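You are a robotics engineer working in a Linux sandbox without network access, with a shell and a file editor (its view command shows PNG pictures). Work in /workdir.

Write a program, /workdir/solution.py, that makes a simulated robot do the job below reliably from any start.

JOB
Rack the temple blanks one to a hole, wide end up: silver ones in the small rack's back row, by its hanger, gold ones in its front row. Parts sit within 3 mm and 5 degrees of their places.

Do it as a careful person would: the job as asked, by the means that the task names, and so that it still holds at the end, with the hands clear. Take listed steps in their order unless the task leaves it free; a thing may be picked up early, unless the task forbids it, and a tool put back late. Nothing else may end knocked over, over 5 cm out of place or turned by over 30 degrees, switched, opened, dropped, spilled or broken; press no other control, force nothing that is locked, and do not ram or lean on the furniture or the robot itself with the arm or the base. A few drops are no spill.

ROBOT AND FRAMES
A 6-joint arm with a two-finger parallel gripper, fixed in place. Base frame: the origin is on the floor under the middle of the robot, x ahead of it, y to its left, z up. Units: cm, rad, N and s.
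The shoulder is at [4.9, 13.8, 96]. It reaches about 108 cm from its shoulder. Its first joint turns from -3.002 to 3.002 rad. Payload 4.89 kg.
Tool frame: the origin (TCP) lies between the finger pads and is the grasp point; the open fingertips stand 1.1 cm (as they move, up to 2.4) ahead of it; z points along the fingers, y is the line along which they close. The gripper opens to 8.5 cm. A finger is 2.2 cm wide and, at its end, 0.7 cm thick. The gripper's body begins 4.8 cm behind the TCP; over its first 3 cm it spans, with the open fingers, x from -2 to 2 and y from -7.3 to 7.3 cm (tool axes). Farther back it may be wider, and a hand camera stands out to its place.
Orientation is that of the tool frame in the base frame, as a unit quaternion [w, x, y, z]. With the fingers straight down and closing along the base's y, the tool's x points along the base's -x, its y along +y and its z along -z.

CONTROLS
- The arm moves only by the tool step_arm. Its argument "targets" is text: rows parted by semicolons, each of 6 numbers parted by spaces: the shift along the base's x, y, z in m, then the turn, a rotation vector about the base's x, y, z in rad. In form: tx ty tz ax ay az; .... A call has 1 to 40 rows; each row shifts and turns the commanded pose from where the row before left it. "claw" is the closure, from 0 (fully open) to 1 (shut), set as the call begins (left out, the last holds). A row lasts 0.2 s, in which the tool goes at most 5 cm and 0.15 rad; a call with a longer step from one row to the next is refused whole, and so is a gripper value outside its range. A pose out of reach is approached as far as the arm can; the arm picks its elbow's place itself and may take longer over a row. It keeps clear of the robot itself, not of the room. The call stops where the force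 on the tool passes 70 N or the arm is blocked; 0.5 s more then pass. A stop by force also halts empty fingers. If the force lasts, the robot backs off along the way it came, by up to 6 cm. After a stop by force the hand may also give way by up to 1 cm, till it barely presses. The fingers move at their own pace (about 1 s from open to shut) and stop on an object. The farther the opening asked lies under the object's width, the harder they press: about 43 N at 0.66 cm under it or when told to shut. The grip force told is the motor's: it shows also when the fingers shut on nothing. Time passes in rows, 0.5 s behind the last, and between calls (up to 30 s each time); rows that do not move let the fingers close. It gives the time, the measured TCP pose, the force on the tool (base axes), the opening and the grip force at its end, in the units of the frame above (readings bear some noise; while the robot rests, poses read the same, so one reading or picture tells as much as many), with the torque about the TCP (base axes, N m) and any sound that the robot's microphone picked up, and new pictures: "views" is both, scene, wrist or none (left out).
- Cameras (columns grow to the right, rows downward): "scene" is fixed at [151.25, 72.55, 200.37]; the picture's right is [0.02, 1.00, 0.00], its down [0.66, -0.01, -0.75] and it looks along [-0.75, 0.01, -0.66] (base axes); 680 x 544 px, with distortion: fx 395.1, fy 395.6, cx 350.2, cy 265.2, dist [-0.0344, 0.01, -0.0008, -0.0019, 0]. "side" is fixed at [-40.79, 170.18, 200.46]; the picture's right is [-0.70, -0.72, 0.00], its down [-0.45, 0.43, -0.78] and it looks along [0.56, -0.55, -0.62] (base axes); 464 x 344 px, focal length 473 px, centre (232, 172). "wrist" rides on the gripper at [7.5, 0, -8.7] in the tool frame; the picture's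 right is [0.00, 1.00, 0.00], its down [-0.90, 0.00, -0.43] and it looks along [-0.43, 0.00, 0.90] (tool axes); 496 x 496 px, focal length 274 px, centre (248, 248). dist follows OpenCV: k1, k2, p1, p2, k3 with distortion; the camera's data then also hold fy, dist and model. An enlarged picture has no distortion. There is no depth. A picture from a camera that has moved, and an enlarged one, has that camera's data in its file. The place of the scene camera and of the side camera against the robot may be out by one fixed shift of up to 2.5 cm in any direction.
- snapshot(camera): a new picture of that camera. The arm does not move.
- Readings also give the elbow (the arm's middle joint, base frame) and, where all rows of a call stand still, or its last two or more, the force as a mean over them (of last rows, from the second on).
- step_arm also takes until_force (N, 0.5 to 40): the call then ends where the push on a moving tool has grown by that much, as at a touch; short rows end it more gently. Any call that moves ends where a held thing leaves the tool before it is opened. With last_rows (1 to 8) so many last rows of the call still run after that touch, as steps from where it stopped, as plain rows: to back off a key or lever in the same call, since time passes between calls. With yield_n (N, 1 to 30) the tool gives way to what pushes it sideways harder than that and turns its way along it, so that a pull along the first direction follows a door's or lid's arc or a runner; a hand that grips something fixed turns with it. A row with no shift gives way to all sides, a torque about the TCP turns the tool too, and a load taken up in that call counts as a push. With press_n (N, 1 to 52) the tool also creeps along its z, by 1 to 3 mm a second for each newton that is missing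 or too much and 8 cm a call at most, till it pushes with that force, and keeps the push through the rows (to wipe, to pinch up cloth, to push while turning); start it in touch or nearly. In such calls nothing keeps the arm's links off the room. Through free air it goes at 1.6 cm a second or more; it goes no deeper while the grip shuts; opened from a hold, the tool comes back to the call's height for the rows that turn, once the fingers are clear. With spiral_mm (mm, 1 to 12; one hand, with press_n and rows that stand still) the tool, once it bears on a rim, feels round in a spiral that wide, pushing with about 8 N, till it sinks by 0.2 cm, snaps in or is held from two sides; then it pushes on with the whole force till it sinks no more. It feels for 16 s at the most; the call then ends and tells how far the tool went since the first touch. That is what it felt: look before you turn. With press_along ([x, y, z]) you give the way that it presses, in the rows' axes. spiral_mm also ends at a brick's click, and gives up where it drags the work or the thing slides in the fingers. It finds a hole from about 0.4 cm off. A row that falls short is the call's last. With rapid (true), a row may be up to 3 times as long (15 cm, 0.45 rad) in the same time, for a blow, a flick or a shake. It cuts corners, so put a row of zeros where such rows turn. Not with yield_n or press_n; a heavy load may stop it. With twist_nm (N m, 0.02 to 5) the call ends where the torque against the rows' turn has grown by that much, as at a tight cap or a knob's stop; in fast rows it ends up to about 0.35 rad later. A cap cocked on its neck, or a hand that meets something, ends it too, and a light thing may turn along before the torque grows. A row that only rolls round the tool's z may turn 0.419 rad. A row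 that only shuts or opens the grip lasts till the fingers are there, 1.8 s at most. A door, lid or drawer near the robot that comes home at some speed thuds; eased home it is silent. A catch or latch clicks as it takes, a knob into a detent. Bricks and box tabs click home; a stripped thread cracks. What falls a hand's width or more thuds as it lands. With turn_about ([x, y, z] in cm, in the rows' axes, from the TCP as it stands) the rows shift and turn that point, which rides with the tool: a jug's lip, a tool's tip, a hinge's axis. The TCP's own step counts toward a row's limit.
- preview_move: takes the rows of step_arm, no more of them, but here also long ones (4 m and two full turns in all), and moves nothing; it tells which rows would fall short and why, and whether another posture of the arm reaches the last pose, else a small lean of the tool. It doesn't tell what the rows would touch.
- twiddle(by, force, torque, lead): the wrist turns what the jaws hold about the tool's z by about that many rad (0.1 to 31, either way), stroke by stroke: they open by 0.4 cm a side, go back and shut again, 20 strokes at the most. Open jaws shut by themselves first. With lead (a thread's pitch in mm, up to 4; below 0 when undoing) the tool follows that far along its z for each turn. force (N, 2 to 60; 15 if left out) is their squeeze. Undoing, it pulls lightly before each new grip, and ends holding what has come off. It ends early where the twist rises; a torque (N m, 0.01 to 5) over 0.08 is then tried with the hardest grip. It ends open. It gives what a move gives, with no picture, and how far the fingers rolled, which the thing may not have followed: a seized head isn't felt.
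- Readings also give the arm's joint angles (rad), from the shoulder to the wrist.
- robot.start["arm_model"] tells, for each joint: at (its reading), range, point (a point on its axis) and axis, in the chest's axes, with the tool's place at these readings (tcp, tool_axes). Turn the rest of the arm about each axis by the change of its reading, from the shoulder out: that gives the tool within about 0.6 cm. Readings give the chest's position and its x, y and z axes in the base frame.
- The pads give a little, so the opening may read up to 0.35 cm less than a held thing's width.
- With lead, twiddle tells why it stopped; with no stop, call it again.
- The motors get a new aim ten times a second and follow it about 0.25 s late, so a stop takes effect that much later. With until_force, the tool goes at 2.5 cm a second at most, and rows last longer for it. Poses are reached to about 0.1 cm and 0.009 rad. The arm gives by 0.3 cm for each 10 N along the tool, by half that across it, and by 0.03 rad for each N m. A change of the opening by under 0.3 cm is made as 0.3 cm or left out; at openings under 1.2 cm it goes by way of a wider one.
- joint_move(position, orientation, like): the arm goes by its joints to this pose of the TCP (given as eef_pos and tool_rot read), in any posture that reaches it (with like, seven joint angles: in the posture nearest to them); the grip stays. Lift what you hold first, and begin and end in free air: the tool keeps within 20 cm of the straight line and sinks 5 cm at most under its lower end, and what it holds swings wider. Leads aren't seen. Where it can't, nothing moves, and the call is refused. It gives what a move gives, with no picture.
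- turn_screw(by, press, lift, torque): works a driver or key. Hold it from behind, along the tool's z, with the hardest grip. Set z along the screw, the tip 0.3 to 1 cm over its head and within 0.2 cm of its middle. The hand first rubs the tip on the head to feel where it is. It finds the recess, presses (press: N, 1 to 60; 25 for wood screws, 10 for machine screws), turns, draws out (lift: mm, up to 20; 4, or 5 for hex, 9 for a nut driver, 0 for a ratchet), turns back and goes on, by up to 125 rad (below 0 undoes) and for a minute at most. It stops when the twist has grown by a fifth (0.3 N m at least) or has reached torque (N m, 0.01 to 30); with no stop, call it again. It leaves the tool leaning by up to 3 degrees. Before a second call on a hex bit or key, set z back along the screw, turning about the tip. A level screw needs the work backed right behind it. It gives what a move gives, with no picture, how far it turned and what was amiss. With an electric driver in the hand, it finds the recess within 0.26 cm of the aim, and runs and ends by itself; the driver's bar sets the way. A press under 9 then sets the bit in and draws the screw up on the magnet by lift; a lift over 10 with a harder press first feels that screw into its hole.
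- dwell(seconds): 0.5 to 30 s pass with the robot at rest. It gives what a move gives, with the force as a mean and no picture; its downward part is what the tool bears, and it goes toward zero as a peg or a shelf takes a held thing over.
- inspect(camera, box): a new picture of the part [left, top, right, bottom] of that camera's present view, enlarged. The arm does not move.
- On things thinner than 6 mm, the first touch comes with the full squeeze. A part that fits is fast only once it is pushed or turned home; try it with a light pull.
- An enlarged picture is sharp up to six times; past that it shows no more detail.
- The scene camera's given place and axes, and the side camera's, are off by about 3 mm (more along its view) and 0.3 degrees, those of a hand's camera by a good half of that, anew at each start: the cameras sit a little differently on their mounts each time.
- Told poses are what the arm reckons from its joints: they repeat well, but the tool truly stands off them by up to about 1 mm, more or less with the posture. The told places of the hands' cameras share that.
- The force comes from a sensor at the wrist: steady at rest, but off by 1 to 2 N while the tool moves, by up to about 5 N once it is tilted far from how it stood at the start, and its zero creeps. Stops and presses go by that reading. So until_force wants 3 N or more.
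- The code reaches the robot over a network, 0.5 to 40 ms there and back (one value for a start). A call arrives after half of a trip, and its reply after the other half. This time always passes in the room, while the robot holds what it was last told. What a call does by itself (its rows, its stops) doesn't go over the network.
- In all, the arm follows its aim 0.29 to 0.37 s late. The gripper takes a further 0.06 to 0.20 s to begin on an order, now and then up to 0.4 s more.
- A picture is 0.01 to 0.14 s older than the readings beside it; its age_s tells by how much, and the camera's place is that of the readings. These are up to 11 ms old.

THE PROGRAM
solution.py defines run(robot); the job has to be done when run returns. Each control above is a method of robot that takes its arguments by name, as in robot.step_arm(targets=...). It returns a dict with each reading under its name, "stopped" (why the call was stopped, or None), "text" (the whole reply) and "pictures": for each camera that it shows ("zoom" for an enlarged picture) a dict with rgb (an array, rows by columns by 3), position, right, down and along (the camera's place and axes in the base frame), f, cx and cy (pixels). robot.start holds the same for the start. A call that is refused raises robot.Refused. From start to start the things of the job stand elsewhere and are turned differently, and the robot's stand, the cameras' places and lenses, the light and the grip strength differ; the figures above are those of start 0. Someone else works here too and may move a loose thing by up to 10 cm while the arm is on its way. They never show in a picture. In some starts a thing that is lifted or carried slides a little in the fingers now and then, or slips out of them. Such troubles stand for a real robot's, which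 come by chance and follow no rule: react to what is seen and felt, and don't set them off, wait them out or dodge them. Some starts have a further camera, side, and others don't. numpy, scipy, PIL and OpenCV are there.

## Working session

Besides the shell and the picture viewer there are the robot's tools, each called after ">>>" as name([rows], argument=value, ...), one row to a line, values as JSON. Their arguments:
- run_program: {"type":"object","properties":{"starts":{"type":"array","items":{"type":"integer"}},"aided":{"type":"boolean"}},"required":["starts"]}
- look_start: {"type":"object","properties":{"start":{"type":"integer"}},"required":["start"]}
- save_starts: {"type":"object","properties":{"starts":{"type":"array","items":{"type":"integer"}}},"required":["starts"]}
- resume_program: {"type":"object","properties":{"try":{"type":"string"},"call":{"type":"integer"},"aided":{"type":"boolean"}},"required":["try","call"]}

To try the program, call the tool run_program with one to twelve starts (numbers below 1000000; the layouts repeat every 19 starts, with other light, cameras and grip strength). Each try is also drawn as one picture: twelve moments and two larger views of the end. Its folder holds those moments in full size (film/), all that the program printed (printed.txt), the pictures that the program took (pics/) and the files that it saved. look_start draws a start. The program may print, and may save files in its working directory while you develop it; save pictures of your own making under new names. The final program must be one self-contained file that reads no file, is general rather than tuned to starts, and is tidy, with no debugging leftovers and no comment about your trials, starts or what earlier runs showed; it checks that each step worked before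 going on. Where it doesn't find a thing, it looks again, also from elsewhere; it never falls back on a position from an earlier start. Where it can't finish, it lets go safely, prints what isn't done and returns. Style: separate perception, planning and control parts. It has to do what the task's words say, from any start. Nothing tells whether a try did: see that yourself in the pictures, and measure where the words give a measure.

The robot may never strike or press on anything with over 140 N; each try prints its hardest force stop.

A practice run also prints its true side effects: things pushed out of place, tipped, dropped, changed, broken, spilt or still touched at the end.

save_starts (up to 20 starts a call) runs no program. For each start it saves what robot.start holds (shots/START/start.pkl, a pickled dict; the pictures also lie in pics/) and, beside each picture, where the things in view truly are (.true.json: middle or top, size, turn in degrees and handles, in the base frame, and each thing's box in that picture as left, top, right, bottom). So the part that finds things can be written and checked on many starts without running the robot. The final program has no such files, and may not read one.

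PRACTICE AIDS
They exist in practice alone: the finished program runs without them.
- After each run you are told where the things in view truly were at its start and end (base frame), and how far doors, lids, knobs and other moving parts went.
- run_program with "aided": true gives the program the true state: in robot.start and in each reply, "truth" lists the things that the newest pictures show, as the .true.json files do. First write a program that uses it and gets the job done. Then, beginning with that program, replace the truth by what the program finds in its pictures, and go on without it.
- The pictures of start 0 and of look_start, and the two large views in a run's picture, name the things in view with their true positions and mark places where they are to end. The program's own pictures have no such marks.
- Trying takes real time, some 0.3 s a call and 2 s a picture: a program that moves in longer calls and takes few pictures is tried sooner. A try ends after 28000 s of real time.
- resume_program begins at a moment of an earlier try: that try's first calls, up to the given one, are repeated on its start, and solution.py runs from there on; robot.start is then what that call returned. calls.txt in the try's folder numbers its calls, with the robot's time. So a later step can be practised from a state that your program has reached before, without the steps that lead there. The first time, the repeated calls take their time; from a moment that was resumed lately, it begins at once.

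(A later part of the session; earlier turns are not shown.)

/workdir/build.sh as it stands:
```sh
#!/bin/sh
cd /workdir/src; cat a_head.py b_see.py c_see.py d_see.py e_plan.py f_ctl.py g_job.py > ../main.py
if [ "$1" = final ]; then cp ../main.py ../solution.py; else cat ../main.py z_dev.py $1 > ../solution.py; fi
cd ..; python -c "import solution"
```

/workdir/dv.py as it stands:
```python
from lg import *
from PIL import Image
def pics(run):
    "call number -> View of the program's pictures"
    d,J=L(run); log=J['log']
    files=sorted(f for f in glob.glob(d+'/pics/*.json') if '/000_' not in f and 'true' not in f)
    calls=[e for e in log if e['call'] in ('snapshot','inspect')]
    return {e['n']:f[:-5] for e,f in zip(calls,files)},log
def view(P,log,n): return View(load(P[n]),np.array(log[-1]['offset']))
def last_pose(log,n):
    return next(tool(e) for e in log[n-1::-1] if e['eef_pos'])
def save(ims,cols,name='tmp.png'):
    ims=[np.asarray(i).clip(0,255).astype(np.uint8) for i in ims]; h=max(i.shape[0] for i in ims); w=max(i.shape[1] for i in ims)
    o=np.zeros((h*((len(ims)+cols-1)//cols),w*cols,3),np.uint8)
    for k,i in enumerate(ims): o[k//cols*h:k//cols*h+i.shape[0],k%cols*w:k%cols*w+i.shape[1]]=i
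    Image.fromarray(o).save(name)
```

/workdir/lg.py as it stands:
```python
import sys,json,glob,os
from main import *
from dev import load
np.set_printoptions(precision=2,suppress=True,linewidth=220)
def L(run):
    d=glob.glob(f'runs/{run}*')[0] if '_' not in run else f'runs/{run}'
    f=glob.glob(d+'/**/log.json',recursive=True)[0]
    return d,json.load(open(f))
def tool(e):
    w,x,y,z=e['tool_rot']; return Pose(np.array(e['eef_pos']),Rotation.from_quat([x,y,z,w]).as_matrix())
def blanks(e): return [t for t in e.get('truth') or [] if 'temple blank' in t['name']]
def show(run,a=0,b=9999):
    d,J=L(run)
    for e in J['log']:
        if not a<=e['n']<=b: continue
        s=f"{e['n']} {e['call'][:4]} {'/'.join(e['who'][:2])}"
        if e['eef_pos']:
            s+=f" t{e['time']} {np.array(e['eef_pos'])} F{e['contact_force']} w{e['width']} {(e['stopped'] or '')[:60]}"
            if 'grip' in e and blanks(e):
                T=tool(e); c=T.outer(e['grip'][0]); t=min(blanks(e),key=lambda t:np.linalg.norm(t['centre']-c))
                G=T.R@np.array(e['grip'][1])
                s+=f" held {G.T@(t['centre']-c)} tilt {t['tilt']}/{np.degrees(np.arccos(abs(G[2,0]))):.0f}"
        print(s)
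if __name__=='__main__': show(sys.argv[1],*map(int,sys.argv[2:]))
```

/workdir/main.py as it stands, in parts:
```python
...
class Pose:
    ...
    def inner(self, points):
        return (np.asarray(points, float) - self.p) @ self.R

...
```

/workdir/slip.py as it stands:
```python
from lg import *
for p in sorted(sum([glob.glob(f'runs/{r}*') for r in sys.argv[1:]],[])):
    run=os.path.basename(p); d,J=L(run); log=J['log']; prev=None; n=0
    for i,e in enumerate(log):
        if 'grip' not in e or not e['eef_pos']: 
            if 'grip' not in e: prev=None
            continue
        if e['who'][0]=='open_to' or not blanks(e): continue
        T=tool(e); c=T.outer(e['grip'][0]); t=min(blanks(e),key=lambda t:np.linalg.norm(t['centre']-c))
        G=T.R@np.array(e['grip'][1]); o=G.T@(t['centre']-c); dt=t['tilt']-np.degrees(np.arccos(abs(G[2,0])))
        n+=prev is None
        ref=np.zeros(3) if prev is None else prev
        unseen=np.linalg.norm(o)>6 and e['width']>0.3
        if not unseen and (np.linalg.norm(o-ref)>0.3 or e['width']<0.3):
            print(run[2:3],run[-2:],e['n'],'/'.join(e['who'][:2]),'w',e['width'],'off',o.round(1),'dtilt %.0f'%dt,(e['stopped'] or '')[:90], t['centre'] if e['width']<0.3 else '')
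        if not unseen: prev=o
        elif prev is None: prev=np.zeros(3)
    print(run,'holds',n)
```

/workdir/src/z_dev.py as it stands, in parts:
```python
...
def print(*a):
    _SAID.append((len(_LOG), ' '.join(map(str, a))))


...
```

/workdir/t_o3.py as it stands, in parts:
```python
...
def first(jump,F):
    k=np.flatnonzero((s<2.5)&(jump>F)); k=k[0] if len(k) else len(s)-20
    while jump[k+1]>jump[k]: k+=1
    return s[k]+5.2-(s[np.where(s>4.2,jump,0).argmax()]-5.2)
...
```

```bash
cd /workdir && ./build.sh && python slip.py 008 011 2>&1 | cut -c1-170 | head -150
```

```text
008_start21 holds 18
008_start22 holds 25
008_start25 holds 17
008_start26 holds 16
8 28 78 travel/_insert w 0.0 off [ 1.6  8.4 -9.1] dtilt -29 stopped in row 15: the held thing left the tool; the commanded pose is now the measured on [65.6, 48.9, 83.2]
008_start28 holds 6
8 29 15 _pick/rack_one w 0.0 off [ 0.1 -0.6 -3.9] dtilt 0 stopped in row 4: the held thing left the tool; the commanded pose is now the measured one [49.9, 47.6, 78.1]
008_start29 holds 1
8 31 124 _pick/rack_one w 0.0 off [ 0.1  0.  -3.8] dtilt 0 stopped in row 4: the held thing left the tool; the commanded pose is now the measured one [67.1, 37.2, 78.1]
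008_start31 holds 10
8 32 76 _pick/rack_one w 0.78 off [ 0.  -0.  -1.9] dtilt -20  
8 32 80 _insert/rack_one w 0.78 off [-1.6 -0.9 -0.7] dtilt 8 stopped in row 13: the force on the tool changed by as much as was asked; the commanded po 
8 32 131 _pick/rack_one w 0.78 off [0.1 0.1 0.3] dtilt 0  
8 32 179 _pick/rack_one w 0.78 off [ 0.1 -0.   0.3] dtilt 0  
8 32 180 travel/_insert w 0.78 off [ 0.   0.1 -0. ] dtilt 2  
008_start32 holds 21
008_start33 holds 18
8 34 27 _pick/rack_one w 0.77 off [ 0.1 -0.1  0.3] dtilt 0  
8 34 64 _pick/rack_one w 0.77 off [ 0.  -0.   0.3] dtilt 0  
8 34 77 _pick/rack_one w 0.77 off [ 0.1 -0.1  0.3] dtilt 0  
8 34 78 travel/_insert w 0.77 off [ 0.3 -0.  -0. ] dtilt -0  
8 34 90 _pick/rack_one w 0.77 off [ 0.  -0.1  0.3] dtilt 0  
8 34 91 travel/_insert w 0.77 off [0.2 0.  0.1] dtilt -0  
8 34 104 travel/_insert w 0.77 off [ 0.2 -0.  -0.2] dtilt 2  
8 34 115 _pick/rack_one w 0.77 off [ 0.1 -0.   0.3] dtilt 0  
8 34 128 _pick/rack_one w 0.77 off [ 0.1 -0.   0.3] dtilt 0  
8 34 167 _pick/rack_one w 0.38 off [-0.1 -0.1  0.3] dtilt 0  
008_start34 holds 14
8 35 166 _pick/rack_one w 0.76 off [ 0.2 -0.   0.3] dtilt 0  
008_start35 holds 14
008_start37 holds 12
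1 19 120 travel/lay w 0.76 off [ 0.  -0.  -0.4] dtilt -5  
1 19 121 lower/lay w 0.76 off [ 0. -0. -0.] dtilt 0 stopped in row 12: the force on the tool changed by as much as was asked; the commanded po 
1 19 133 travel/lay w 0.76 off [ 0.   0.  -0.5] dtilt -6  
1 19 134 lower/lay w 0.76 off [ 0.  -0.  -0.1] dtilt 0 stopped in row 12: the force on the tool changed by as much as was asked; the commanded po 
1 19 146 travel/lay w 0.76 off [ 0.1  0.  -0.5] dtilt -6  
1 19 147 lower/lay w 0.76 off [ 0.1 -0.  -0. ] dtilt 0 stopped in row 12: the force on the tool changed by as much as was asked; the commanded po 
1 19 183 travel/lay w 0.76 off [-0.   0.  -0.4] dtilt -5  
1 19 184 lower/lay w 0.76 off [-0. -0. -0.] dtilt 0  
1 19 196 travel/lay w 0.76 off [ 0.1  0.  -0.4] dtilt -5  
1 19 197 lower/lay w 0.76 off [ 0.  -0.  -0.1] dtilt 0  
1 19 209 travel/lay w 0.76 off [ 0.1  0.1 -0.4] dtilt -4  
1 19 210 lower/lay w 0.76 off [ 0.  -0.  -0.1] dtilt 0 stopped in row 12: the force on the tool changed by as much as was asked; the commanded po 
1 19 222 travel/lay w 0.76 off [-0.   0.  -0.3] dtilt -4  
1 19 235 travel/lay w 0.76 off [ 0.   0.  -0.4] dtilt -4  
1 19 236 lower/lay w 0.76 off [ 0.1  0.1 -0. ] dtilt 0  
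1 19 248 travel/lay w 0.76 off [-0.   0.  -0.3] dtilt -6  
1 19 249 lower/lay w 0.76 off [0. 0. 0.] dtilt 0  
1 19 261 travel/lay w 0.76 off [ 0.   0.  -0.5] dtilt -5  
1 19 262 lower/lay w 0.76 off [-0.   0.  -0.1] dtilt 0 stopped in row 12: the force on the tool changed by as much as was asked; the commanded po 
1 19 274 travel/lay w 0.76 off [ 0.   0.  -0.3] dtilt -5  
1 19 275 lower/lay w 0.76 off [0. 0. 0.] dtilt 0 stopped in row 11: the force on the tool changed by as much as was asked; the commanded po 
1 19 324 travel/lay w 0.76 off [-0.   0.1 -0.5] dtilt -6  
1 19 325 lower/lay w 0.76 off [-0.1 -0.  -0.1] dtilt 0 stopped in row 12: the force on the tool changed by as much as was asked; the commanded po 
1 19 337 travel/lay w 0.76 off [ 0.1 -0.  -0.6] dtilt -6  
1 19 338 lower/lay w 0.76 off [ 0.1  0.  -0. ] dtilt 0 stopped in row 12: the force on the tool changed by as much as was asked; the commanded po 
1 19 375 travel/lay w 0.76 off [ 0.   0.1 -0.5] dtilt -7  
1 19 376 lower/lay w 0.76 off [ 0.1  0.  -0. ] dtilt 0 stopped in row 12: the force on the tool changed by as much as was asked; the commanded po 
1 19 388 travel/lay w 0.76 off [ 0.1  0.  -0.5] dtilt -6  
1 19 389 lower/lay w 0.76 off [ 0.   0.  -0.1] dtilt 0 stopped in row 12: the force on the tool changed by as much as was asked; the commanded po 
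1 19 401 travel/lay w 0.76 off [ 0.1 -0.  -0.5] dtilt -6  
1 19 402 lower/lay w 0.76 off [ 0.   0.1 -0.1] dtilt 0 stopped in row 12: the force on the tool changed by as much as was asked; the commanded po 
1 19 414 travel/lay w 0.76 off [ 0.1  0.1 -0.6] dtilt -6  
1 19 415 lower/lay w 0.76 off [ 0.1  0.1 -0.1] dtilt 0 stopped in row 12: the force on the tool changed by as much as was asked; the commanded po 
1 19 427 travel/lay w 0.76 off [-0.   0.  -0.5] dtilt -6  
1 19 428 lower/lay w 0.76 off [ 0.  -0.  -0.1] dtilt 0 stopped in row 12: the force on the tool changed by as much as was asked; the commanded po 
1 19 567 rise/pick w 0.41 off [-0.2 -0.1  0.4] dtilt 0  
011_start19 holds 49
1 23 106 travel/lay w 0.78 off [-0.   0.  -0.4] dtilt -5  
1 23 119 travel/lay w 0.78 off [-0.   0.  -0.4] dtilt -5  
1 23 179 travel/lay w 0.78 off [-0.1  0.  -0.4] dtilt -5  
1 23 180 lower/lay w 0.78 off [-0.1 -0.  -0. ] dtilt -1  
1 23 192 travel/lay w 0.78 off [-0.1  0.  -0.3] dtilt -5  
1 23 193 lower/lay w 0.78 off [-0.1 -0.  -0. ] dtilt 0  
1 23 205 travel/lay w 0.78 off [-0.1  0.  -0.4] dtilt -5  
1 23 206 lower/lay w 0.78 off [-0.1  0.1 -0. ] dtilt 0  
1 23 218 travel/lay w 0.78 off [-0.1  0.1 -0.3] dtilt -5  
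1 23 231 travel/lay w 0.78 off [-0.1  0.  -0.3] dtilt -5  
1 23 244 travel/lay w 0.78 off [-0.1  0.  -0.3] dtilt -4  
1 23 257 travel/lay w 0.78 off [-0.   0.1 -0.3] dtilt -5  
1 23 258 lower/lay w 0.78 off [-0. -0. -0.] dtilt 0  
1 23 270 travel/lay w 0.78 off [-0.1  0.  -0.2] dtilt -4  
1 23 283 travel/lay w 0.78 off [-0.   0.1 -0.4] dtilt -5  
1 23 296 travel/lay w 0.78 off [-0.2  0.1 -0.3] dtilt -5  
1 23 297 lower/lay w 0.78 off [-0.1 -0.  -0. ] dtilt 0 stopped in row 12: the force on the tool changed by as much as was asked; the commanded po 
1 23 309 travel/lay w 0.78 off [-0.   0.1 -0.4] dtilt -5  
1 23 310 lower/lay w 0.78 off [-0.  0. -0.] dtilt 0  
1 23 322 travel/lay w 0.78 off [-0.   0.1 -0.3] dtilt -5  
1 23 323 lower/lay w 0.78 off [-0.1 -0.  -0. ] dtilt 0 stopped in row 12: the force on the tool changed by as much as was asked; the commanded po 
1 23 360 travel/lay w 0.78 off [ 0.   0.1 -0.3] dtilt -4  
1 23 373 travel/lay w 0.78 off [ 0.   0.1 -0.5] dtilt -6  
1 23 374 lower/lay w 0.78 off [-0.1  0.  -0. ] dtilt 0  
1 23 386 travel/lay w 0.78 off [-0.   0.1 -0.4] dtilt -6  
1 23 387 lower/lay w 0.78 off [-0.1  0.  -0. ] dtilt 0  
1 23 399 travel/lay w 0.78 off [-0.   0.  -0.3] dtilt -5  
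1 23 400 lower/lay w 0.78 off [-0. -0. -0.] dtilt 0  
1 23 412 travel/lay w 0.78 off [-0.   0.  -0.3] dtilt -4  
1 23 425 travel/lay w 0.78 off [ 0.   0.  -0.3] dtilt -4  
1 23 426 lower/lay w 0.78 off [ 0.1 -0.  -0. ] dtilt 0  
1 23 438 travel/lay w 0.78 off [ 0.   0.1 -0.4] dtilt -4  
1 23 439 lower/lay w 0.78 off [ 0.   0.  -0.1] dtilt 0  
1 23 451 travel/lay w 0.78 off [ 0.   0.1 -0.5] dtilt -5  
1 23 452 lower/lay w 0.78 off [ 0.  -0.  -0.1] dtilt 0 stopped in row 12: the force on the tool changed by as much as was asked; the commanded po 
1 23 464 travel/lay w 0.78 off [ 0.   0.  -0.3] dtilt -5  
1 23 465 lower/lay w 0.78 off [-0.  0. -0.] dtilt 0  
1 23 477 travel/lay w 0.78 off [-0.   0.1 -0.5] dtilt -5  
1 23 478 lower/lay w 0.78 off [0. 0. 0.] dtilt 0  
1 23 490 travel/lay w 0.78 off [ 0.   0.1 -0.3] dtilt -3  
1 23 501 travel/lay w 0.78 off [0.3 0.  1.7] dtilt 19  
1 23 514 travel/lay w 0.78 off [-0.1  0.  -0.4] dtilt -5  
1 23 515 lower/lay w 0.78 off [-0. -0. -0.] dtilt 0  
1 23 551 travel/lay w 0.78 off [-0.3  0.  -0.3] dtilt -3  
011_start23 holds 56
1 24 51 travel/lay w 0.77 off [-0.1  0.  -0.5] dtilt -8  
1 24 52 lower/lay w 0.77 off [-0.1  0.1  0. ] dtilt 0  
1 24 88 travel/lay w 0.77 off [-0.   0.1 -0.4] dtilt -6  
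1 24 89 lower/lay w 0.77 off [-0.1  0.1  0. ] dtilt 0  
1 24 166 travel/lay w 0.77 off [-0.   0.  -0.4] dtilt -6  
1 24 167 lower/lay w 0.77 off [-0.1  0.  -0.1] dtilt -1 stopped in row 11: the force on the tool changed by as much as was asked; the commanded po 
1 24 174 rise/pick w 0.92 off [-0.  -0.2  0.2] dtilt 0  
1 24 196 rise/pick w 0.92 off [-0.  -0.2  0.3] dtilt 0  
1 24 207 rise/pick w 0.92 off [ 0.  -0.2  0.2] dtilt 0  
1 24 317 rise/pick w 0.92 off [ 0.  -0.2  0.2] dtilt 0  
1 24 364 travel/lay w 0.92 off [ 0.7 -0.2  2.8] dtilt 30  
1 24 405 rise/pick w 0.92 off [ 0.  -0.3  0.2] dtilt 0  
1 24 471 rise/pick w 0.92 off [ 0.1 -0.2  0.3] dtilt 0  
1 24 543 rise/let_go w 1.48 off [-4.8  0.1  0.3] dtilt 177  
011_start24 holds 45
1 26 16 travel/insert w 0.81 off [ 0.5  0.2 -2.8] dtilt 28  
1 26 18 travel/lay w 0.75 off [ 0.1 -0.2 -2.1] dtilt -22  
1 26 19 lower/lay w 0.75 off [-0.2 -0.1  0.3] dtilt 5 stopped in row 12: the force on the tool changed by as much as was asked; the commanded po 
1 26 31 travel/lay w 0.75 off [-0.  -0.  -0.5] dtilt -7  
1 26 32 lower/lay w 0.75 off [-0.  -0.1  0.1] dtilt 0 stopped in row 11: the force on the tool changed by as much as was asked; the commanded po 
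1 26 60 travel/lay w 0.75 off [-0.  -0.  -0.3] dtilt -5  
1 26 61 lower/lay w 0.75 off [-0.  -0.1  0. ] dtilt 0 stopped in row 12: the force on the tool changed by as much as was asked; the commanded po 
1 26 73 travel/lay w 0.75 off [-0.  -0.  -0.4] dtilt -6  
1 26 74 lower/lay w 0.75 off [-0.  -0.1  0. ] dtilt 0 stopped in row 12: the force on the tool changed by as much as was asked; the commanded po 
1 26 115 travel/lay w 0.75 off [ 0.1 -0.1 -0.3] dtilt -5  
1 26 116 lower/lay w 0.75 off [ 0.1 -0.1  0. ] dtilt 0 stopped in row 11: the force on the tool changed by as much as was asked; the commanded po 
1 26 128 travel/lay w 0.75 off [ 0.  -0.2 -0.6] dtilt -7  
1 26 129 lower/lay w 0.75 off [ 0.  -0.1  0. ] dtilt 0 stopped in row 12: the force on the tool changed by as much as was asked; the commanded po 
1 26 141 travel/lay w 0.75 off [-0.  -0.1 -0.4] dtilt -6  
1 26 142 lower/lay w 0.75 off [-0.  -0.1  0.1] dtilt 0 stopped in row 12: the force on the tool changed by as much as was asked; the commanded po 
1 26 154 travel/lay w 0.75 off [ 0.  -0.  -0.4] dtilt -5  
1 26 155 lower/lay w 0.75 off [ 0. -0.  0.] dtilt 0 stopped in row 12: the force on the tool changed by as much as was asked; the commanded po 
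1 26 163 travel/insert w 0.75 off [ 0.1 -0.  -0.2] dtilt 1  
1 26 168 lower/lay w 0.75 off [ 0.1 -0.1  0. ] dtilt 0 stopped in row 12: the force on the tool changed by as much as was asked; the commanded po 
1 26 180 travel/lay w 0.75 off [-0.  -0.1 -0.3] dtilt -5  
1 26 181 lower/lay w 0.75 off [ 0.  -0.1  0.1] dtilt 0 stopped in row 12: the force on the tool changed by as much as was asked; the commanded po 
1 26 193 travel/lay w 0.75 off [ 0.  -0.1 -0.2] dtilt -4  
```

```bash
cd /workdir && cat > slip.py <<'EOF'
from lg import *
for p in sorted(sum([glob.glob(f'runs/{r}*') for r in sys.argv[1:]],[])):
    run=os.path.basename(p); d,J=L(run); log=J['log']; prev=None; n=0; out=[]
    for i,e in enumerate(log):
        if 'grip' not in e: prev=None; continue
        if not e['eef_pos'] or e['who'][0]=='open_to' or not blanks(e): continue
        T=tool(e)
        if prev is None: g=Pose(*map(np.array,e['grip']))
        G=T@g; t=min(blanks(e),key=lambda t:np.linalg.norm(t['centre']-G.p))
        o=G.inner(t['centre']); n+=prev is None
        ref=np.zeros(3) if prev is None else prev
        unseen=np.linalg.norm(o)>6 and e['width']>0.3
        if e['width']<0.3: out.append(f"DROP {e['n']} {e['who'][0]}/{e['who'][1]}")
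        elif not unseen and np.linalg.norm(o-ref)>0.36: out.append(f"{e['n']} {e['who'][0]}/{e['who'][1]} {o.round(1)}")
        if not unseen: prev=o
        elif prev is None: prev=np.zeros(3)
    print(run[1:3],run[-2:],'holds',n,'; '.join(out))
EOF
python slip.py 008 009 010 011 2>&1 | cut -c1-900
```

```text
08 21 holds 18 
08 22 holds 25 
08 25 holds 17 
08 26 holds 16 
08 28 holds 6 DROP 78 travel/_insert
08 29 holds 1 DROP 15 _pick/rack_one
08 31 holds 10 DROP 124 _pick/rack_one
08 32 holds 21 76 _pick/rack_one [ 0.  -0.  -1.9]; 80 _insert/rack_one [-1.6 -0.9 -0.7]
08 33 holds 18 
08 34 holds 14 78 travel/_insert [ 0.3 -0.  -0. ]
08 35 holds 14 
08 37 holds 12 
09 26 holds 10 20 _insert/rack_one [-1.1  0.   0.3]; DROP 133 travel/_insert
09 33 holds 18 33 _insert/rack_one [-0.9 -0.   0.5]; 93 _pick/rack_one [0.2 0.  0.3]; 98 _insert/rack_one [-1.6  0.2  0.6]; 163 _insert/rack_one [-1.   0.1  0.7]; 237 _insert/rack_one [0.5 0.  0.4]
09 35 holds 14 20 _insert/rack_one [0.4 0.  0.4]; 75 _insert/rack_one [ 0.4 -0.   0.5]; 129 _insert/rack_one [0.3 0.  0.4]; 183 _insert/rack_one [-1.1 -0.   0.5]
10 33 holds 18 
10 35 holds 14 
11 19 holds 49 147 lower/lay [ 0.1 -0.   0.5]; 184 lower/lay [ 0.1 -0.   0.5]; 262 lower/lay [-0.   0.   0.4]; 325 lower/lay [ 0.1 -0.   0.5]; 338 lower/lay [0.2 0.  0.6]; 376 lower/lay [0.2 0.  0.6]; 389 lower/lay [0.1 0.  0.5]; 402 lower/lay [0.1 0.1 0.5]; 415 lower/lay [0.2 0.1 0.5]; 428 lower/lay [ 0.1 -0.   0.5]; 567 rise/pick [-0.2 -0.1  0.4]
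11 23 holds 56 374 lower/lay [-0.1  0.   0.5]; 387 lower/lay [-0.1  0.   0.5]; 452 lower/lay [-0.1 -0.   0.4]; 478 lower/lay [-0.   0.   0.5]; 515 lower/lay [-0.  -0.   0.4]
11 24 holds 45 52 lower/lay [0.1 0.1 0.6]; 89 lower/lay [-0.   0.1  0.6]; 543 rise/let_go [-4.8  0.1  0.3]
11 26 holds 44 16 travel/insert [ 0.5  0.2 -2.8]; 18 travel/lay [ 0.1 -0.2 -2.1]; 19 lower/lay [-0.2 -0.1  0.3]; 32 lower/lay [ 0.1 -0.1  0.6]; 61 lower/lay [ 0.  -0.1  0.5]; 74 lower/lay [ 0.1 -0.1  0.6]; 129 lower/lay [ 0.1 -0.1  0.6]; 142 lower/lay [ 0.1 -0.1  0.6]; 155 lower/lay [ 0.1 -0.   0.5]; 168 lower/lay [ 0.1 -0.1  0.4]; 181 lower/lay [ 0.1 -0.1  0.5]; 207 lower/lay [ 0.1 -0.1  0.5]; 220 lower/lay [ 0.1 -0.   0.6]; 233 lower/lay [ 0.1 -0.1  0.5]; 272 lower/lay [ 0.1 -0.   0.5]; 300 lower/lay [ 0.1 -0.1  0.5]; 326 lower/lay [-0.  -0.1  0.5]; 339 lower/lay [ 0.1 -0.1  0.4]; 391 lower/lay [ 0.1 -0.1  0.4]; 399 travel/insert [ 0.6  0.2 -3.2]; 401 travel/lay [-0.   0.2 -2. ]; 402 lower/lay [-0.3  0.   0.4]; 417 lower/lay [ 0.1 -0.1  0.5]; 430 lower/lay [-0.  -0.1  0.5]; 443 lower/lay [ 0.1 -0.1  0.6]; 469 lower/lay [ 0.  -0.   0.5]; 482 lower/lay [ 0.1 -0.   0.5]; 495 lower/lay [ 0
11 27 holds 45 DROP 15 rise/pick; 39 lower/lay [-0.  -0.1  0.4]; 65 lower/lay [-0.1 -0.   0.4]; DROP 72 rise/pick; 137 lower/lay [-0.1 -0.   0.3]; DROP 144 rise/pick; 172 lower/lay [-0.1 -0.1  0.4]; 224 lower/lay [0.  0.  0.3]; 237 lower/lay [ 0.  -0.   0.5]; 263 lower/lay [-0.1 -0.   0.4]; 276 lower/lay [-0.1 -0.   0.3]; 320 rise/pick [-0.  -0.  -1.5]; 324 lower/lay [-0.1  0.  -0.7]; 337 lower/lay [-0.  -0.1  0.5]; 363 lower/lay [-0.  -0.1  0.4]; 402 lower/lay [-0.  -0.1  0.4]; 423 travel/insert [-0.1  0.  -1.1]; 439 lower/lay [-0.1 -0.1  0.4]; 452 lower/lay [-0.  -0.   0.5]; 465 lower/lay [-0.1  0.   0.4]; 478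 lower/lay [0.  0.  0.4]; 491 lower/lay [ 0.  -0.   0.4]; 543 lower/lay [-0.  -0.   0.4]; 556 lower/lay [-0.  -0.   0.5]; 571 rise/let_go [-4.1 -0.2  0.2]
11 28 holds 44 35 lower/lay [0.1 0.  0.5]; 43 travel/insert [-0.  -0.  -1.2]; DROP 72 travel/insert; 95 lower/lay [ 0.1 -0.1  0.4]; 123 lower/lay [ 0.  -0.   0.4]; 136 lower/lay [ 0.1 -0.   0.4]; 149 lower/lay [ 0.  -0.   0.5]; 214 lower/lay [-0.1 -0.   0.4]; 235 travel/insert [ 0.1 -0.  -0.3]; 266 lower/lay [-0.   0.   0.4]; 279 lower/lay [-0.2 -0.   0.3]; 305 lower/lay [0.  0.1 0.5]; 331 lower/lay [0.  0.1 0.5]; 344 lower/lay [-0.   0.1  0.3]; 383 lower/lay [0.1 0.  0.4]; 463 lower/lay [ 0.  -0.   0.5]; 476 lower/lay [0.  0.  0.4]; 489 lower/lay [ 0.1 -0.   0.5]; 502 lower/lay [ 0.1 -0.1  0.5]; 515 lower/lay [ 0.  -0.   0.5]; 528 lower/lay [0.  0.  0.4]; 541 lower/lay [ 0.1 -0.   0.4]; 554 lower/lay [ 0.1 -0.   0.5]; 580 lower/lay [-0.1  0.   0.3]; 595 rise/let_go [-3.9 -0.2  0.1]
11 29 holds 47 36 lower/lay [0.1 0.1 0.5]; DROP 44 travel/insert; DROP 147 rise/pick; 166 lower/lay [-0.  -0.   0.4]; 244 lower/lay [-0.   0.   0.5]; 257 lower/lay [ 0.1 -0.1  0.5]; 283 lower/lay [-0.  -0.   0.5]; DROP 291 travel/insert; 543 lower/lay [0.  0.  0.4]; 556 lower/lay [0.  0.  0.5]; 563 rise/pick [ 0.1 -0.  -2. ]; DROP 564 travel/insert; 612 lower/lay [-0.  -0.   0.5]; 627 rise/let_go [-4.  -0.1  0.1]
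11 30 holds 56 30 lower/lay [ 0.1 -0.   0.4]; 67 lower/lay [ 0.2 -0.1  0.5]; 80 lower/lay [ 0.2 -0.   0.5]; 93 lower/lay [ 0.2 -0.1  0.5]; 106 lower/lay [ 0.2 -0.1  0.4]; 143 lower/lay [ 0.2 -0.   0.6]; 156 lower/lay [ 0.2 -0.1  0.4]; 169 lower/lay [ 0.2 -0.1  0.4]; 195 lower/lay [ 0.2 -0.1  0.5]; 208 lower/lay [ 0.1 -0.1  0.4]; 221 lower/lay [ 0.2 -0.1  0.4]; 234 lower/lay [ 0.2 -0.1  0.4]; 247 lower/lay [ 0.2 -0.   0.6]; 273 lower/lay [ 0.2 -0.1  0.5]; 286 lower/lay [ 0.2 -0.   0.5]; 299 lower/lay [ 0.2 -0.1  0.5]; 312 lower/lay [ 0.3 -0.   0.5]; 351 lower/lay [ 0.2 -0.   0.4]; 439 lower/lay [ 0.2 -0.1  0.3]; 452 lower/lay [ 0.3 -0.1  0.4]; 465 lower/lay [ 0.2 -0.1  0.4]; 502 lower/lay [ 0.2 -0.   0.6]
11 31 holds 47 36 lower/lay [ 0.  -0.   0.5]; DROP 190 travel/insert; 238 lower/lay [0.  0.  0.5]; 251 lower/lay [-0.1  0.   0.5]; 277 lower/lay [-0.1 -0.1  0.5]; 290 lower/lay [-0.1  0.   0.5]; 329 lower/lay [0.  0.  0.5]; 342 lower/lay [-0.1  0.   0.4]; DROP 388 rise/pick; 403 lower/lay [ 0.  -0.   0.5]; 429 lower/lay [-0.1 -0.   0.5]; 442 lower/lay [ 0.1 -0.1  0.6]; 507 lower/lay [ 0.  -0.   0.5]; 544 lower/lay [0.  0.  0.5]; 557 lower/lay [ 0.  -0.1  0.6]; 583 lower/lay [-0.   0.1  0.5]; 596 lower/lay [-0.1 -0.   0.5]; 611 rise/let_go [-4.1 -0.2  0.2]
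11 32 holds 46 60 lower/lay [ 0.2 -0.   0.4]; 92 lower/lay [0.1 0.  0.5]; 99 rise/pick [ 0.4  0.  -2.1]; 103 lower/lay [ 0. -0. -0.]; 133 lower/lay [ 0.1 -0.   0.5]; 163 lower/lay [0.1 0.  0.5]; 176 lower/lay [ 0.1 -0.   0.5]; 231 lower/lay [0.1 0.  0.6]; DROP 253 rise/pick; 552 lower/lay [-0.2 -0.   0.4]; 578 lower/lay [-0.1 -0.   0.6]; 591 lower/lay [-0.3  0.   0.3]; 599 travel/insert [-0.2  0.  -0.4]
11 34 holds 39 36 lower/lay [ 0.1 -0.   0.6]; 63 lower/lay [ 0.1 -0.   0.6]; 113 travel/insert [ 0.1  0.  -0.1]; 131 lower/lay [ 0.1 -0.1  0.7]; 139 travel/insert [ 0.2 -0.  -0. ]; 144 lower/lay [-0.  -0.1  0.6]; 157 lower/lay [ 0.1 -0.   0.7]; 170 lower/lay [ 0.1 -0.1  0.7]; 183 lower/lay [ 0.1 -0.   0.7]; 209 lower/lay [ 0.  -0.1  0.6]; 217 travel/insert [ 0.2 -0.  -0. ]; 222 lower/lay [ 0.1 -0.1  0.7]; 248 lower/lay [ 0.1 -0.1  0.6]; DROP 256 travel/insert; DROP 268 travel/insert; 305 rise/pick [-0.2  0.   0.3]; 320 lower/lay [-0.1 -0.1  0.5]; 328 travel/insert [0.2 0.  0. ]; 333 lower/lay [ 0.1 -0.1  0.7]; 341 travel/insert [ 0.2 -0.1 -0. ]; 345 travel/lay [ 0.  -0.1  0.3]; 346 lower/lay [ 0.  -0.1  0.7]; 359 lower/lay [ 0.1 -0.1  0.6]; 412 lower/lay [ 0.1 -0.2  0.7]; 438 lower/lay [ 0.1 -0.1  0.7]; DROP 446 travel/insert; 502 lower/lay [ 0.  -0.1  0.8]; 510 travel/insert [ 0.3 -0.  
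11 37 holds 41 60 lower/lay [0.1 0.  0.5]; 86 lower/lay [ 0.  -0.   0.4]; 112 lower/lay [ 0.1 -0.   0.4]; 203 lower/lay [0.  0.  0.4]; 268 lower/lay [0.1 0.  0.5]; 294 lower/lay [0.1 0.  0.4]; 545 rise/let_go [-4.  -0.3  0. ]
```

```bash
cd /workdir && cat > t_o5.py <<'EOF'
from t_o3 import *
def jumps2(im):
    shade=gaussian_filter1d(np.log(cv2.blur(im.astype(np.float32),(1,3))[9:16]+40),2.5,axis=1)
    jump=np.pad(np.linalg.norm(shade[:,12:]-shade[:,:-12],axis=2),((0,0),(6,6)))
    return jump[(jump[:,(s<2.5)&(s>-4.4)]**2).sum(1).argmin()]
d=np.array([first(jumps2(x[3][0]),0.15) for x in D]); R=np.array([x[0] for x in D]); O=np.array([x[4] for x in D])
for r in sorted(set(R)):
    m=R==r; print(r,m.sum(),np.percentile(d[m],[0,25,50,75,100]),np.median(O[m],0))
print([(x[:3],round(v,2),x[4].round(1).tolist()) for x,v in zip(D,d) if v>0.28])
EOF
python t_o5.py; python lg.py 011_start24 125 215 | cut -c1-200
```

```text
19 27 [-0.1   0.03  0.08  0.12  0.22] [ 0.12 -0.03  0.07]
23 25 [-0.38 -0.08 -0.02  0.04  0.1 ] [-0.06 -0.01  0.13]
24 7 [-0.02  0.01  0.08  0.08  0.28] [0.1  0.03 0.07]
26 16 [-0.18  0.02  0.05  0.09  0.18] [ 0.12 -0.05  0.06]
27 14 [-0.16 -0.03  0.01  0.06  0.12] [-0.09  0.03  0.03]
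28 15 [-0.2   0.01  0.08  0.15  0.3 ] [ 0.02 -0.    0.04]
29 20 [-0.32 -0.09  0.02  0.08  0.18] [0.03 0.01 0.17]
30 28 [-0.06  0.08  0.12  0.21  0.3 ] [0.14 0.03 0.09]
31 16 [-0.18 -0.02  0.02  0.05  0.1 ] [-0.05 -0.    0.11]
32 26 [-0.42  0.04  0.15  0.22  0.62] [0.03 0.04 0.03]
34 21 [0.   0.1  0.14 0.2  0.32] [ 0.21 -0.01  0.03]
37 10 [-0.04  0.1   0.11  0.16  0.24] [ 0.02 -0.    0.07]
[(('24', 100, 2), np.float64(0.28), [-0.0, -0.0, -0.0]), (('28', 93, 2), np.float64(0.3), [0.0, 0.0, 0.0]), (('30', 41, 0), np.float64(0.28), [0.1, 0.1, 0.0]), (('30', 91, 1), np.float64(0.3), [0.2, 0.0, 0.1]), (('32', 19, 0), np.float64(0.34), [-0.1, 0.0, -0.1]), (('32', 32, 0), np.float64(0.28), [0.1, 0.0, -0.1]), (('32', 550, 5), np.float64(0.32), [-0.1, 0.1, -0.2]), (('32', 602, 5), np.float64(0.62), [-0.2, 0.0, -0.5]), (('34', 116, 4), np.float64(0.32), [0.1, -0.0, -0.1])]
125 insp zoom/scan
126 step travel/look_from t239.2 [83.12 32.11 97.59] F[-0.4, -0.1, 0.8] w1.33 
127 snap look/scan
128 insp zoom/scan
129 step travel/look_from t241.6 [83.6  31.81 97.66] F[-0.6, -0.7, 0.9] w1.33 
130 snap look/scan
131 insp zoom/scan
132 step travel/look_from t244.0 [73.84 41.89 91.98] F[-0.2, -1.0, 0.9] w1.33 
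133 insp zoom/place_stray
134 step travel/pick t248.6 [72.91 41.62 83.66] F[-0.3, -0.7, 1.1] w1.33 
135 snap look/confirm
136 step travel/pick t254.7 [72.58 40.37 83.95] F[-0.3, 0.0, 1.1] w1.33 
137 snap look/confirm
138 step travel/look_from t257.3 [72.25 40.61 97.71] F[-0.8, -0.2, 0.3] w1.33 
139 snap look/scan
140 insp zoom/scan
141 step travel/look_from t260.0 [66.13 48.1  95.33] F[-0.4, -1.7, 0.5] w1.33 
142 insp zoom/place_stray
143 step travel/look_from t262.0 [62.08 44.83 97.68] F[0.0, -0.4, 0.7] w1.33 
144 snap look/scan
145 insp zoom/scan
146 step travel/look_from t265.3 [73.04 45.72 97.63] F[-0.7, -0.3, 1.3] w1.33 
147 insp zoom/place_stray
148 step travel/pick t270.1 [57.47 58.67 83.59] F[-0.4, -0.1, 1.0] w1.33 
149 snap look/confirm
150 step lower/pick t273.2 [57.49 58.77 79.54] F[-0.5, -0.2, 1.5] w1.33 
151 step open_to/pick t274.7 [57.48 58.77 79.54] F[-0.4, -0.8, 1.5] w0.41 
152 step rise/pick t276.2 [57.5  58.77 83.55] F[-0.8, -0.1, 1.1] w0.41  held [-0.04  0.02  0.13] tilt 90/90
153 step travel/lay t282.1 [56.71 59.01 83.63] F[-0.5, -0.5, 1.1] w0.41  held [-0.08 -0.05  0.16] tilt 90/90
154 step lower/lay t285.2 [56.8  59.04 79.57] F[0.0, -0.3, 1.4] w0.41  held [-0.09 -0.01  0.21] tilt 90/90
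155 step open_to/lay t286.2 [56.8  59.04 79.57] F[-0.2, -0.2, 1.4] w1.48  held [-0.09 -0.01  0.11] tilt 90/90
156 step rise/lay t287.7 [56.78 58.99 83.53] F[-0.2, -0.3, 1.1] w1.48 
157 step travel/pick t289.5 [51.58 56.36 83.81] F[-0.8, -1.1, 0.6] w1.48 
158 snap look/confirm
159 step lower/pick t292.6 [51.83 56.22 79.6 ] F[-0.9, -1.1, 0.8] w1.48 
160 step open_to/pick t293.9 [51.83 56.22 79.6 ] F[-0.9, -1.0, 0.7] w0.77 
161 step rise/pick t295.3 [51.87 56.22 83.63] F[-0.8, -1.9, 0.2] w0.77  held [ 0.1  -0.05  0.16] tilt 90/90
162 step travel/insert t302.8 [64.71 56.16 95.44] F[-0.3, -2.1, 1.5] w0.77  held [ 0.09 -0.02  0.11] tilt 3/3
163 snap look/insert
164 step insert/work_on t304.6 [70.81 55.61 94.42] F[-0.5, -1.5, 0.9] w0.77  held [0.11 0.03 0.12] tilt 3/3
165 insp zoom/insert
166 step travel/lay t312.9 [50.5 58.4 83.7] F[-0.3, -1.2, 1.2] w0.77  held [-0.04  0.01 -0.41] tilt 84/90
167 step lower/lay t315.8 [50.51 58.41 79.96] F[-0.9, -1.2, 1.6] w0.77 stopped in row 11: the force on the tool changed by as much  held [-0.1   0.02 -0.1 ] tilt 89/90
168 step open_to/lay t317.6 [50.51 58.41 79.97] F[-0.6, -1.0, 0.7] w1.51  held [-0.02 -0.03 -0.21] tilt 90/90
169 step rise/lay t319.0 [50.47 58.41 83.97] F[-0.6, -0.7, 0.7] w1.51 
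170 step travel/pick t320.2 [50.26 58.28 83.77] F[-0.8, -1.1, 0.9] w1.51 
171 snap look/confirm
172 step lower/pick t323.3 [50.35 58.1  79.62] F[-0.1, -1.1, 0.8] w1.51 
173 step open_to/pick t329.0 [50.33 58.11 79.62] F[-0.6, -0.8, 0.4] w0.92 
174 step rise/pick t330.4 [50.34 58.14 83.58] F[-0.7, -0.9, 0.5] w0.92  held [-0.02 -0.25  0.22] tilt 90/90
175 step travel/insert t337.9 [64.86 56.12 95.59] F[-0.5, -1.7, 1.2] w0.92  held [ 0.09 -0.26  0.08] tilt 1/3
176 snap look/insert
177 step travel/lay t346.6 [50.17 58.17 83.77] F[-0.5, -1.6, 0.5] w0.92  held [ 0.11 -0.21  0.22] tilt 90/90
178 step lower/lay t349.6 [50.16 58.14 79.64] F[-0.3, -1.5, 1.0] w0.92  held [ 0.08 -0.24  0.25] tilt 90/90
179 step open_to/lay t350.7 [50.15 58.14 79.64] F[-0.4, -1.3, 1.0] w1.48  held [-0.   -0.18  0.11] tilt 90/90
180 step rise/lay t352.2 [50.15 58.16 83.71] F[-0.4, -1.6, 0.7] w1.48 
181 step travel/pick t353.3 [50.25 58.15 83.78] F[-0.7, -1.6, 0.3] w1.48 
182 snap look/confirm
183 step lower/pick t356.5 [50.33 58.04 79.66] F[-0.3, -1.5, 0.9] w1.48 
184 step open_to/pick t362.1 [50.33 58.04 79.67] F[0.1, -1.3, 1.2] w0.92 
185 step rise/pick t363.6 [50.34 58.03 83.69] F[-0.3, -1.2, 0.4] w0.92  held [-0.04 -0.26  0.11] tilt 90/90
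186 step travel/insert t371.1 [64.83 56.05 95.57] F[0.1, -1.9, 1.4] w0.92  held [ 0.07 -0.18  0.01] tilt 1/3
187 snap look/insert
188 step travel/lay t379.9 [50.2  58.29 83.71] F[0.1, -1.5, 0.8] w0.92  held [ 0.   -0.16  0.19] tilt 90/90
189 step lower/lay t382.8 [50.21 58.12 79.76] F[-0.1, -1.0, 0.8] w0.92  held [-0.03 -0.23  0.14] tilt 90/90
190 step open_to/lay t384.5 [50.22 58.15 79.76] F[0.0, -1.2, 1.2] w1.48  held [-0.07 -0.28  0.07] tilt 90/90
191 step rise/lay t385.9 [50.19 58.13 83.71] F[-0.8, -0.9, 0.6] w1.48 
192 step travel/pick t387.1 [50.31 58.2  83.8 ] F[-0.4, -1.5, 0.4] w1.48 
193 snap look/confirm
194 step lower/pick t390.2 [50.29 58.1  79.64] F[-0.6, -1.2, 0.6] w1.48 
195 step open_to/pick t395.9 [50.29 58.1  79.64] F[-0.2, -1.2, 1.2] w0.92 
196 step rise/pick t397.4 [50.27 58.1  83.59] F[-0.3, -0.9, 0.5] w0.92  held [-0.03 -0.21  0.26] tilt 90/90
197 step travel/insert t404.9 [64.85 56.05 95.54] F[-0.4, -2.3, 1.0] w0.92  held [ 0.12 -0.17  0.18] tilt 1/3
198 snap look/insert
199 step travel/lay t413.6 [50.21 58.19 83.84] F[-0.3, -0.8, 0.9] w0.92  held [ 0.04 -0.19  0.19] tilt 90/90
200 step lower/lay t416.7 [50.23 58.17 79.74] F[-0.4, -1.2, 0.7] w0.92  held [ 0.04 -0.18  0.2 ] tilt 90/90
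201 step open_to/lay t417.8 [50.22 58.14 79.81] F[-0.5, -1.0, 1.0] w1.48  held [ 0.01 -0.2   0.03] tilt 90/90
202 step rise/lay t419.3 [50.2  58.16 83.77] F[-0.4, -1.2, 0.2] w1.48 
203 step travel/pick t420.4 [50.34 58.21 83.76] F[-0.5, -1.1, 0.4] w1.48 
204 snap look/confirm
205 step lower/pick t423.5 [50.36 58.12 79.68] F[-0.6, -1.3, 0.5] w1.48 
206 step open_to/pick t429.2 [50.36 58.12 79.68] F[-0.8, -1.1, 0.7] w0.92 
207 step rise/pick t430.7 [50.32 58.12 83.64] F[-0.5, -0.9, 0.4] w0.92  held [ 0.03 -0.21  0.25] tilt 90/90
208 step travel/insert t438.2 [64.82 56.05 95.56] F[-0.6, -2.0, 0.8] w0.92  held [ 0.14 -0.17  0.14] tilt 1/3
209 snap look/insert
210 step travel/lay t447.0 [50.27 58.21 83.8 ] F[-0.5, -1.4, 0.5] w0.92  held [ 0.03 -0.21  0.17] tilt 90/90
211 step lower/lay t449.9 [50.28 58.22 79.79] F[-0.3, -0.9, 0.3] w0.92  held [ 0.03 -0.18  0.21] tilt 90/90
212 step open_to/lay t451.6 [50.28 58.22 79.79] F[-0.1, -0.7, 0.5] w1.48  held [ 0.03 -0.17  0.11] tilt 90/90
213 step rise/lay t453.1 [50.3  58.23 83.86] F[-0.7, -0.9, 0.4] w1.48 
214 step travel/pick t454.2 [50.19 58.24 83.76] F[-0.7, -1.1, 0.7] w1.48 
215 snap look/confirm
```

```bash
cd /workdir && cat > sh.py <<'EOF'
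from dv import *
run=sys.argv[1]; P,log=pics(run); ims=[]
for n in map(int,sys.argv[2:]):
    im=np.ascontiguousarray(view(P,log,n).rgb.astype(np.uint8)); im=cv2.resize(im,(496,496),interpolation=cv2.INTER_AREA)
    cv2.putText(im,str(n),(5,18),0,0.6,(255,0,0),2); ims.append(im)
save(ims,min(len(ims),3))
EOF
python sh.py 011_start24 140 158 171 176 182 187; python - <<'EOF'
from lg import *
d,J=L('011_start24'); log=J['log']
for n in (171,173,174,175,179,182):
    e=log[n-1]
    print(n,e.get('text','')[:200] if n==173 else '',[(t['name'][:4],t['centre'],t['tilt'],t.get('turn')) for t in blanks(e) if np.linalg.norm(np.array(t['centre'][:2])-(e['eef_pos'] or log[n-2]['eef_pos'])[:2])<7])
print([s for s in J['said'] if 'turned' not in s[1]])
EOF
```

```text
171  [('gold', [54.1, 64.1, 78.1], 90, None), ('silv', [56.2, 61.2, 78.2], 90, None), ('silv', [54.8, 61.3, 78.1], 90, None)]
173 time: 329.0
eef_pos: [50.33, 58.11, 79.62]
tool_rot: [-0.059, 0.935, 0.279, 0.21]
contact_force: [-0.6, -0.8, 0.4]
mean force: [-0.47, -1.02, 0.81]
wrist_torque: [0.1, -0.05, 0.02]
width: 0.92
gripper [('silv', [55.9, 61.6, 78.2], 90, None), ('silv', [54.9, 61.3, 78.1], 90, None)]
174  [('silv', [55.9, 61.6, 82.2], 90, None), ('silv', [54.9, 61.4, 82.1], 90, None)]
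175  [('silv', [66.4, 56.5, 89.1], 180, None), ('silv', [66.5, 56.0, 90.1], 1, None)]
179  [('silv', [55.8, 61.7, 78.2], 90, None), ('silv', [54.7, 61.4, 78.1], 90, None)]
182  [('silv', [55.8, 61.7, 78.2], 90, None), ('silv', [54.7, 61.4, 78.1], 90, None)]Traceback (most recent call last):
  File "<stdin>", line 6, in <module>
KeyError: 'said'
```

View /workdir/tmp.png

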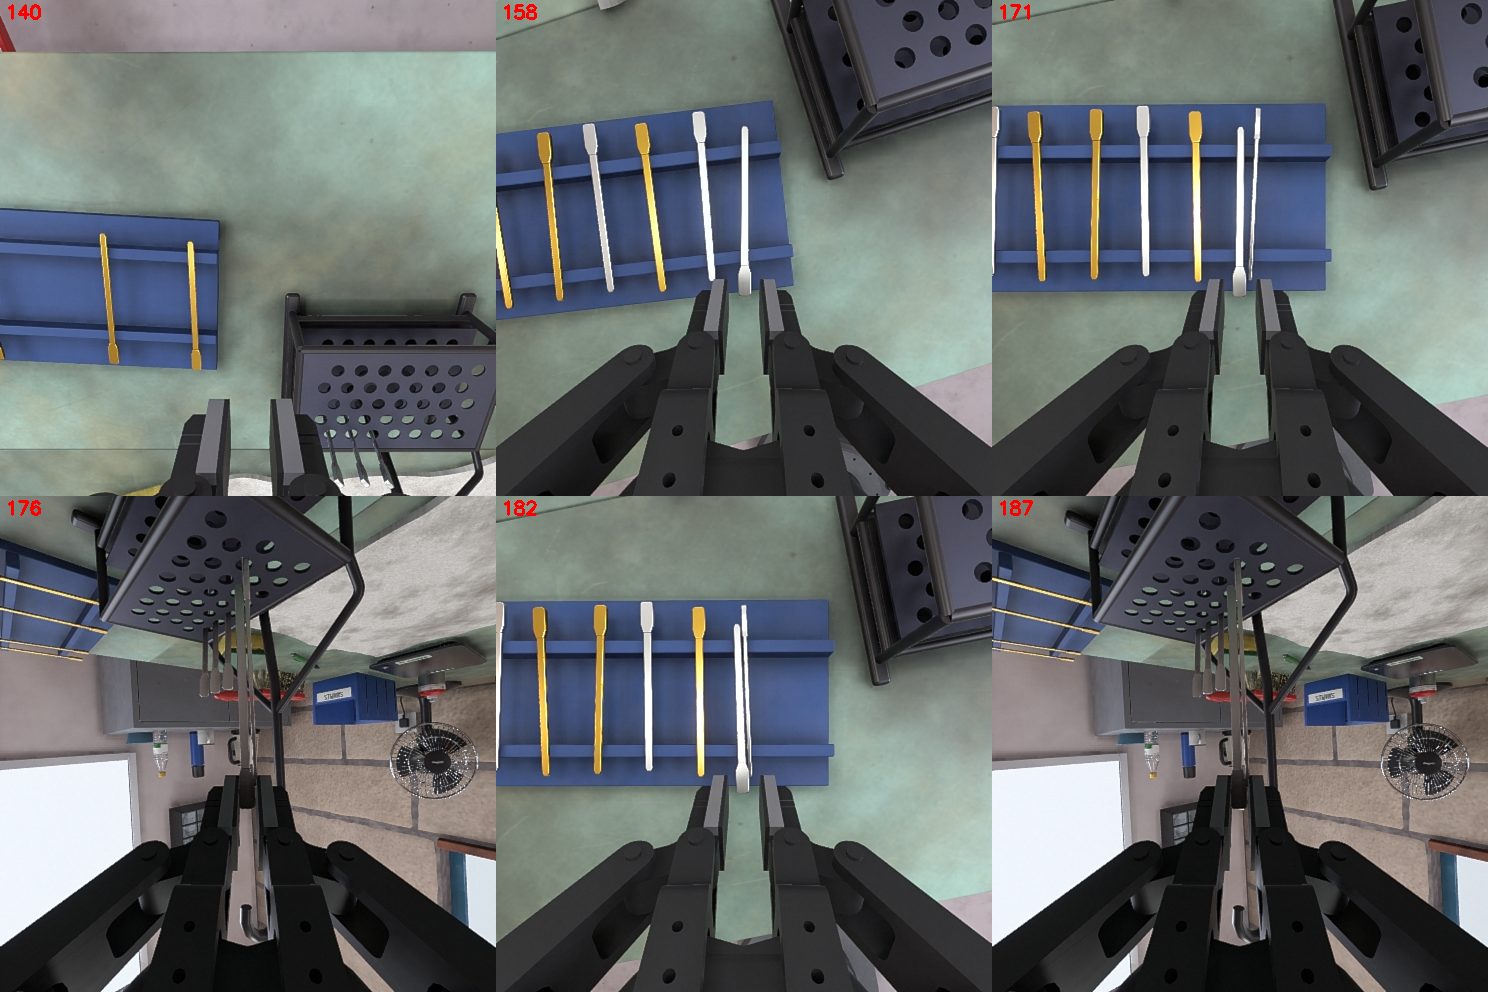

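```bash
cd /workdir && grep -v turned runs/011_start24/printed.txt; python lg.py 011_start24 1 134 | grep -E "scan|stray|confirm|open_to/" | cut -c1-100 | awk '{printf "%s %s %s %s %s %s| ", $1,$3,$5,$6,$7,$8} END {print ""}'; python sh.py 011_start24 6 7 9 10 125 131
```

```text
135 Setback: a blank is not as it seemed.
137 Setback: a blank is not where it was.
543 Not done: 4 holes of the silver row are empty.
543 Not done: 7 holes of the gold row are empty.
543 calls 543 sim 1456.0 real 1702
6 open_to/locate_rack [ 78.06 28.71 112.51]| 8 look/scan    | 9 zoom/scan    | 11 look/confirm    | 13 open_to/pick [79.18 36.59 79.49] F[-0.4,| 17 open_to/lay [78.39 36.89 79.53] F[0.1,| 20 look/confirm    | 22 open_to/pick [74.22 32.89 79.69] F[-0.1,| 29 open_to/insert [74.19 52.24 88.6 ]| 34 look/confirm    | 36 open_to/pick [83.53 32.21 79.52] F[0.0,| 40 open_to/lay [82.45 32.49 79.52] F[-0.3,| 43 look/confirm    | 45 open_to/pick [78.31 28.52 79.65] F[-0.1,| 53 open_to/lay [78.32 28.83 79.83] F[-0.4,| 56 look/confirm    | 58 open_to/pick [78.23 28.5 79.59] F[-0.2,| 66 open_to/insert [73.08 53.36 88.71] F[0.2,| 71 look/confirm    | 73 open_to/pick [85.46 29.41 79.54] F[-0.1,| 77 open_to/lay [84.48 30.31 79.56] F[0.4,| 80 look/confirm    | 82 open_to/pick [80.15 26.23 79.65] F[-0.2,| 90 open_to/lay [80.21 26.5 79.7 ]| 93 look/confirm    | 95 open_to/pick [80.21 26.24 79.67] F[-0.7,| 103 open_to/lay [80.09 26.39 79.72] F[-0.7,| 106 look/confirm    | 108 open_to/pick [80.34 26.3 79.72] F[-0.4,| 116 open_to/insert [71.88 54.47 88.61] F[-0.6,| 121 look/scan    | 122 zoom/scan    | 124 look/scan    | 125 zoom/scan    | 127 look/scan    | 128 zoom/scan    | 130 look/scan    | 131 zoom/scan    | 133 zoom/place_stray    | Traceback (most recent call last):
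  File "/workdir/sh.py", line 4, in <module>
    im=np.ascontiguousarray(view(P,log,n).rgb.astype(np.uint8)); im=cv2.resize(im,(496,496),interpolation=cv2.INTER_AREA)
                            ~~~~^^^^^^^^^
  File "/workdir/dv.py", line 9, in view
    def view(P,log,n): return View(load(P[n]),np.array(log[-1]['offset']))
                                        ~^^^
KeyError: 6
```

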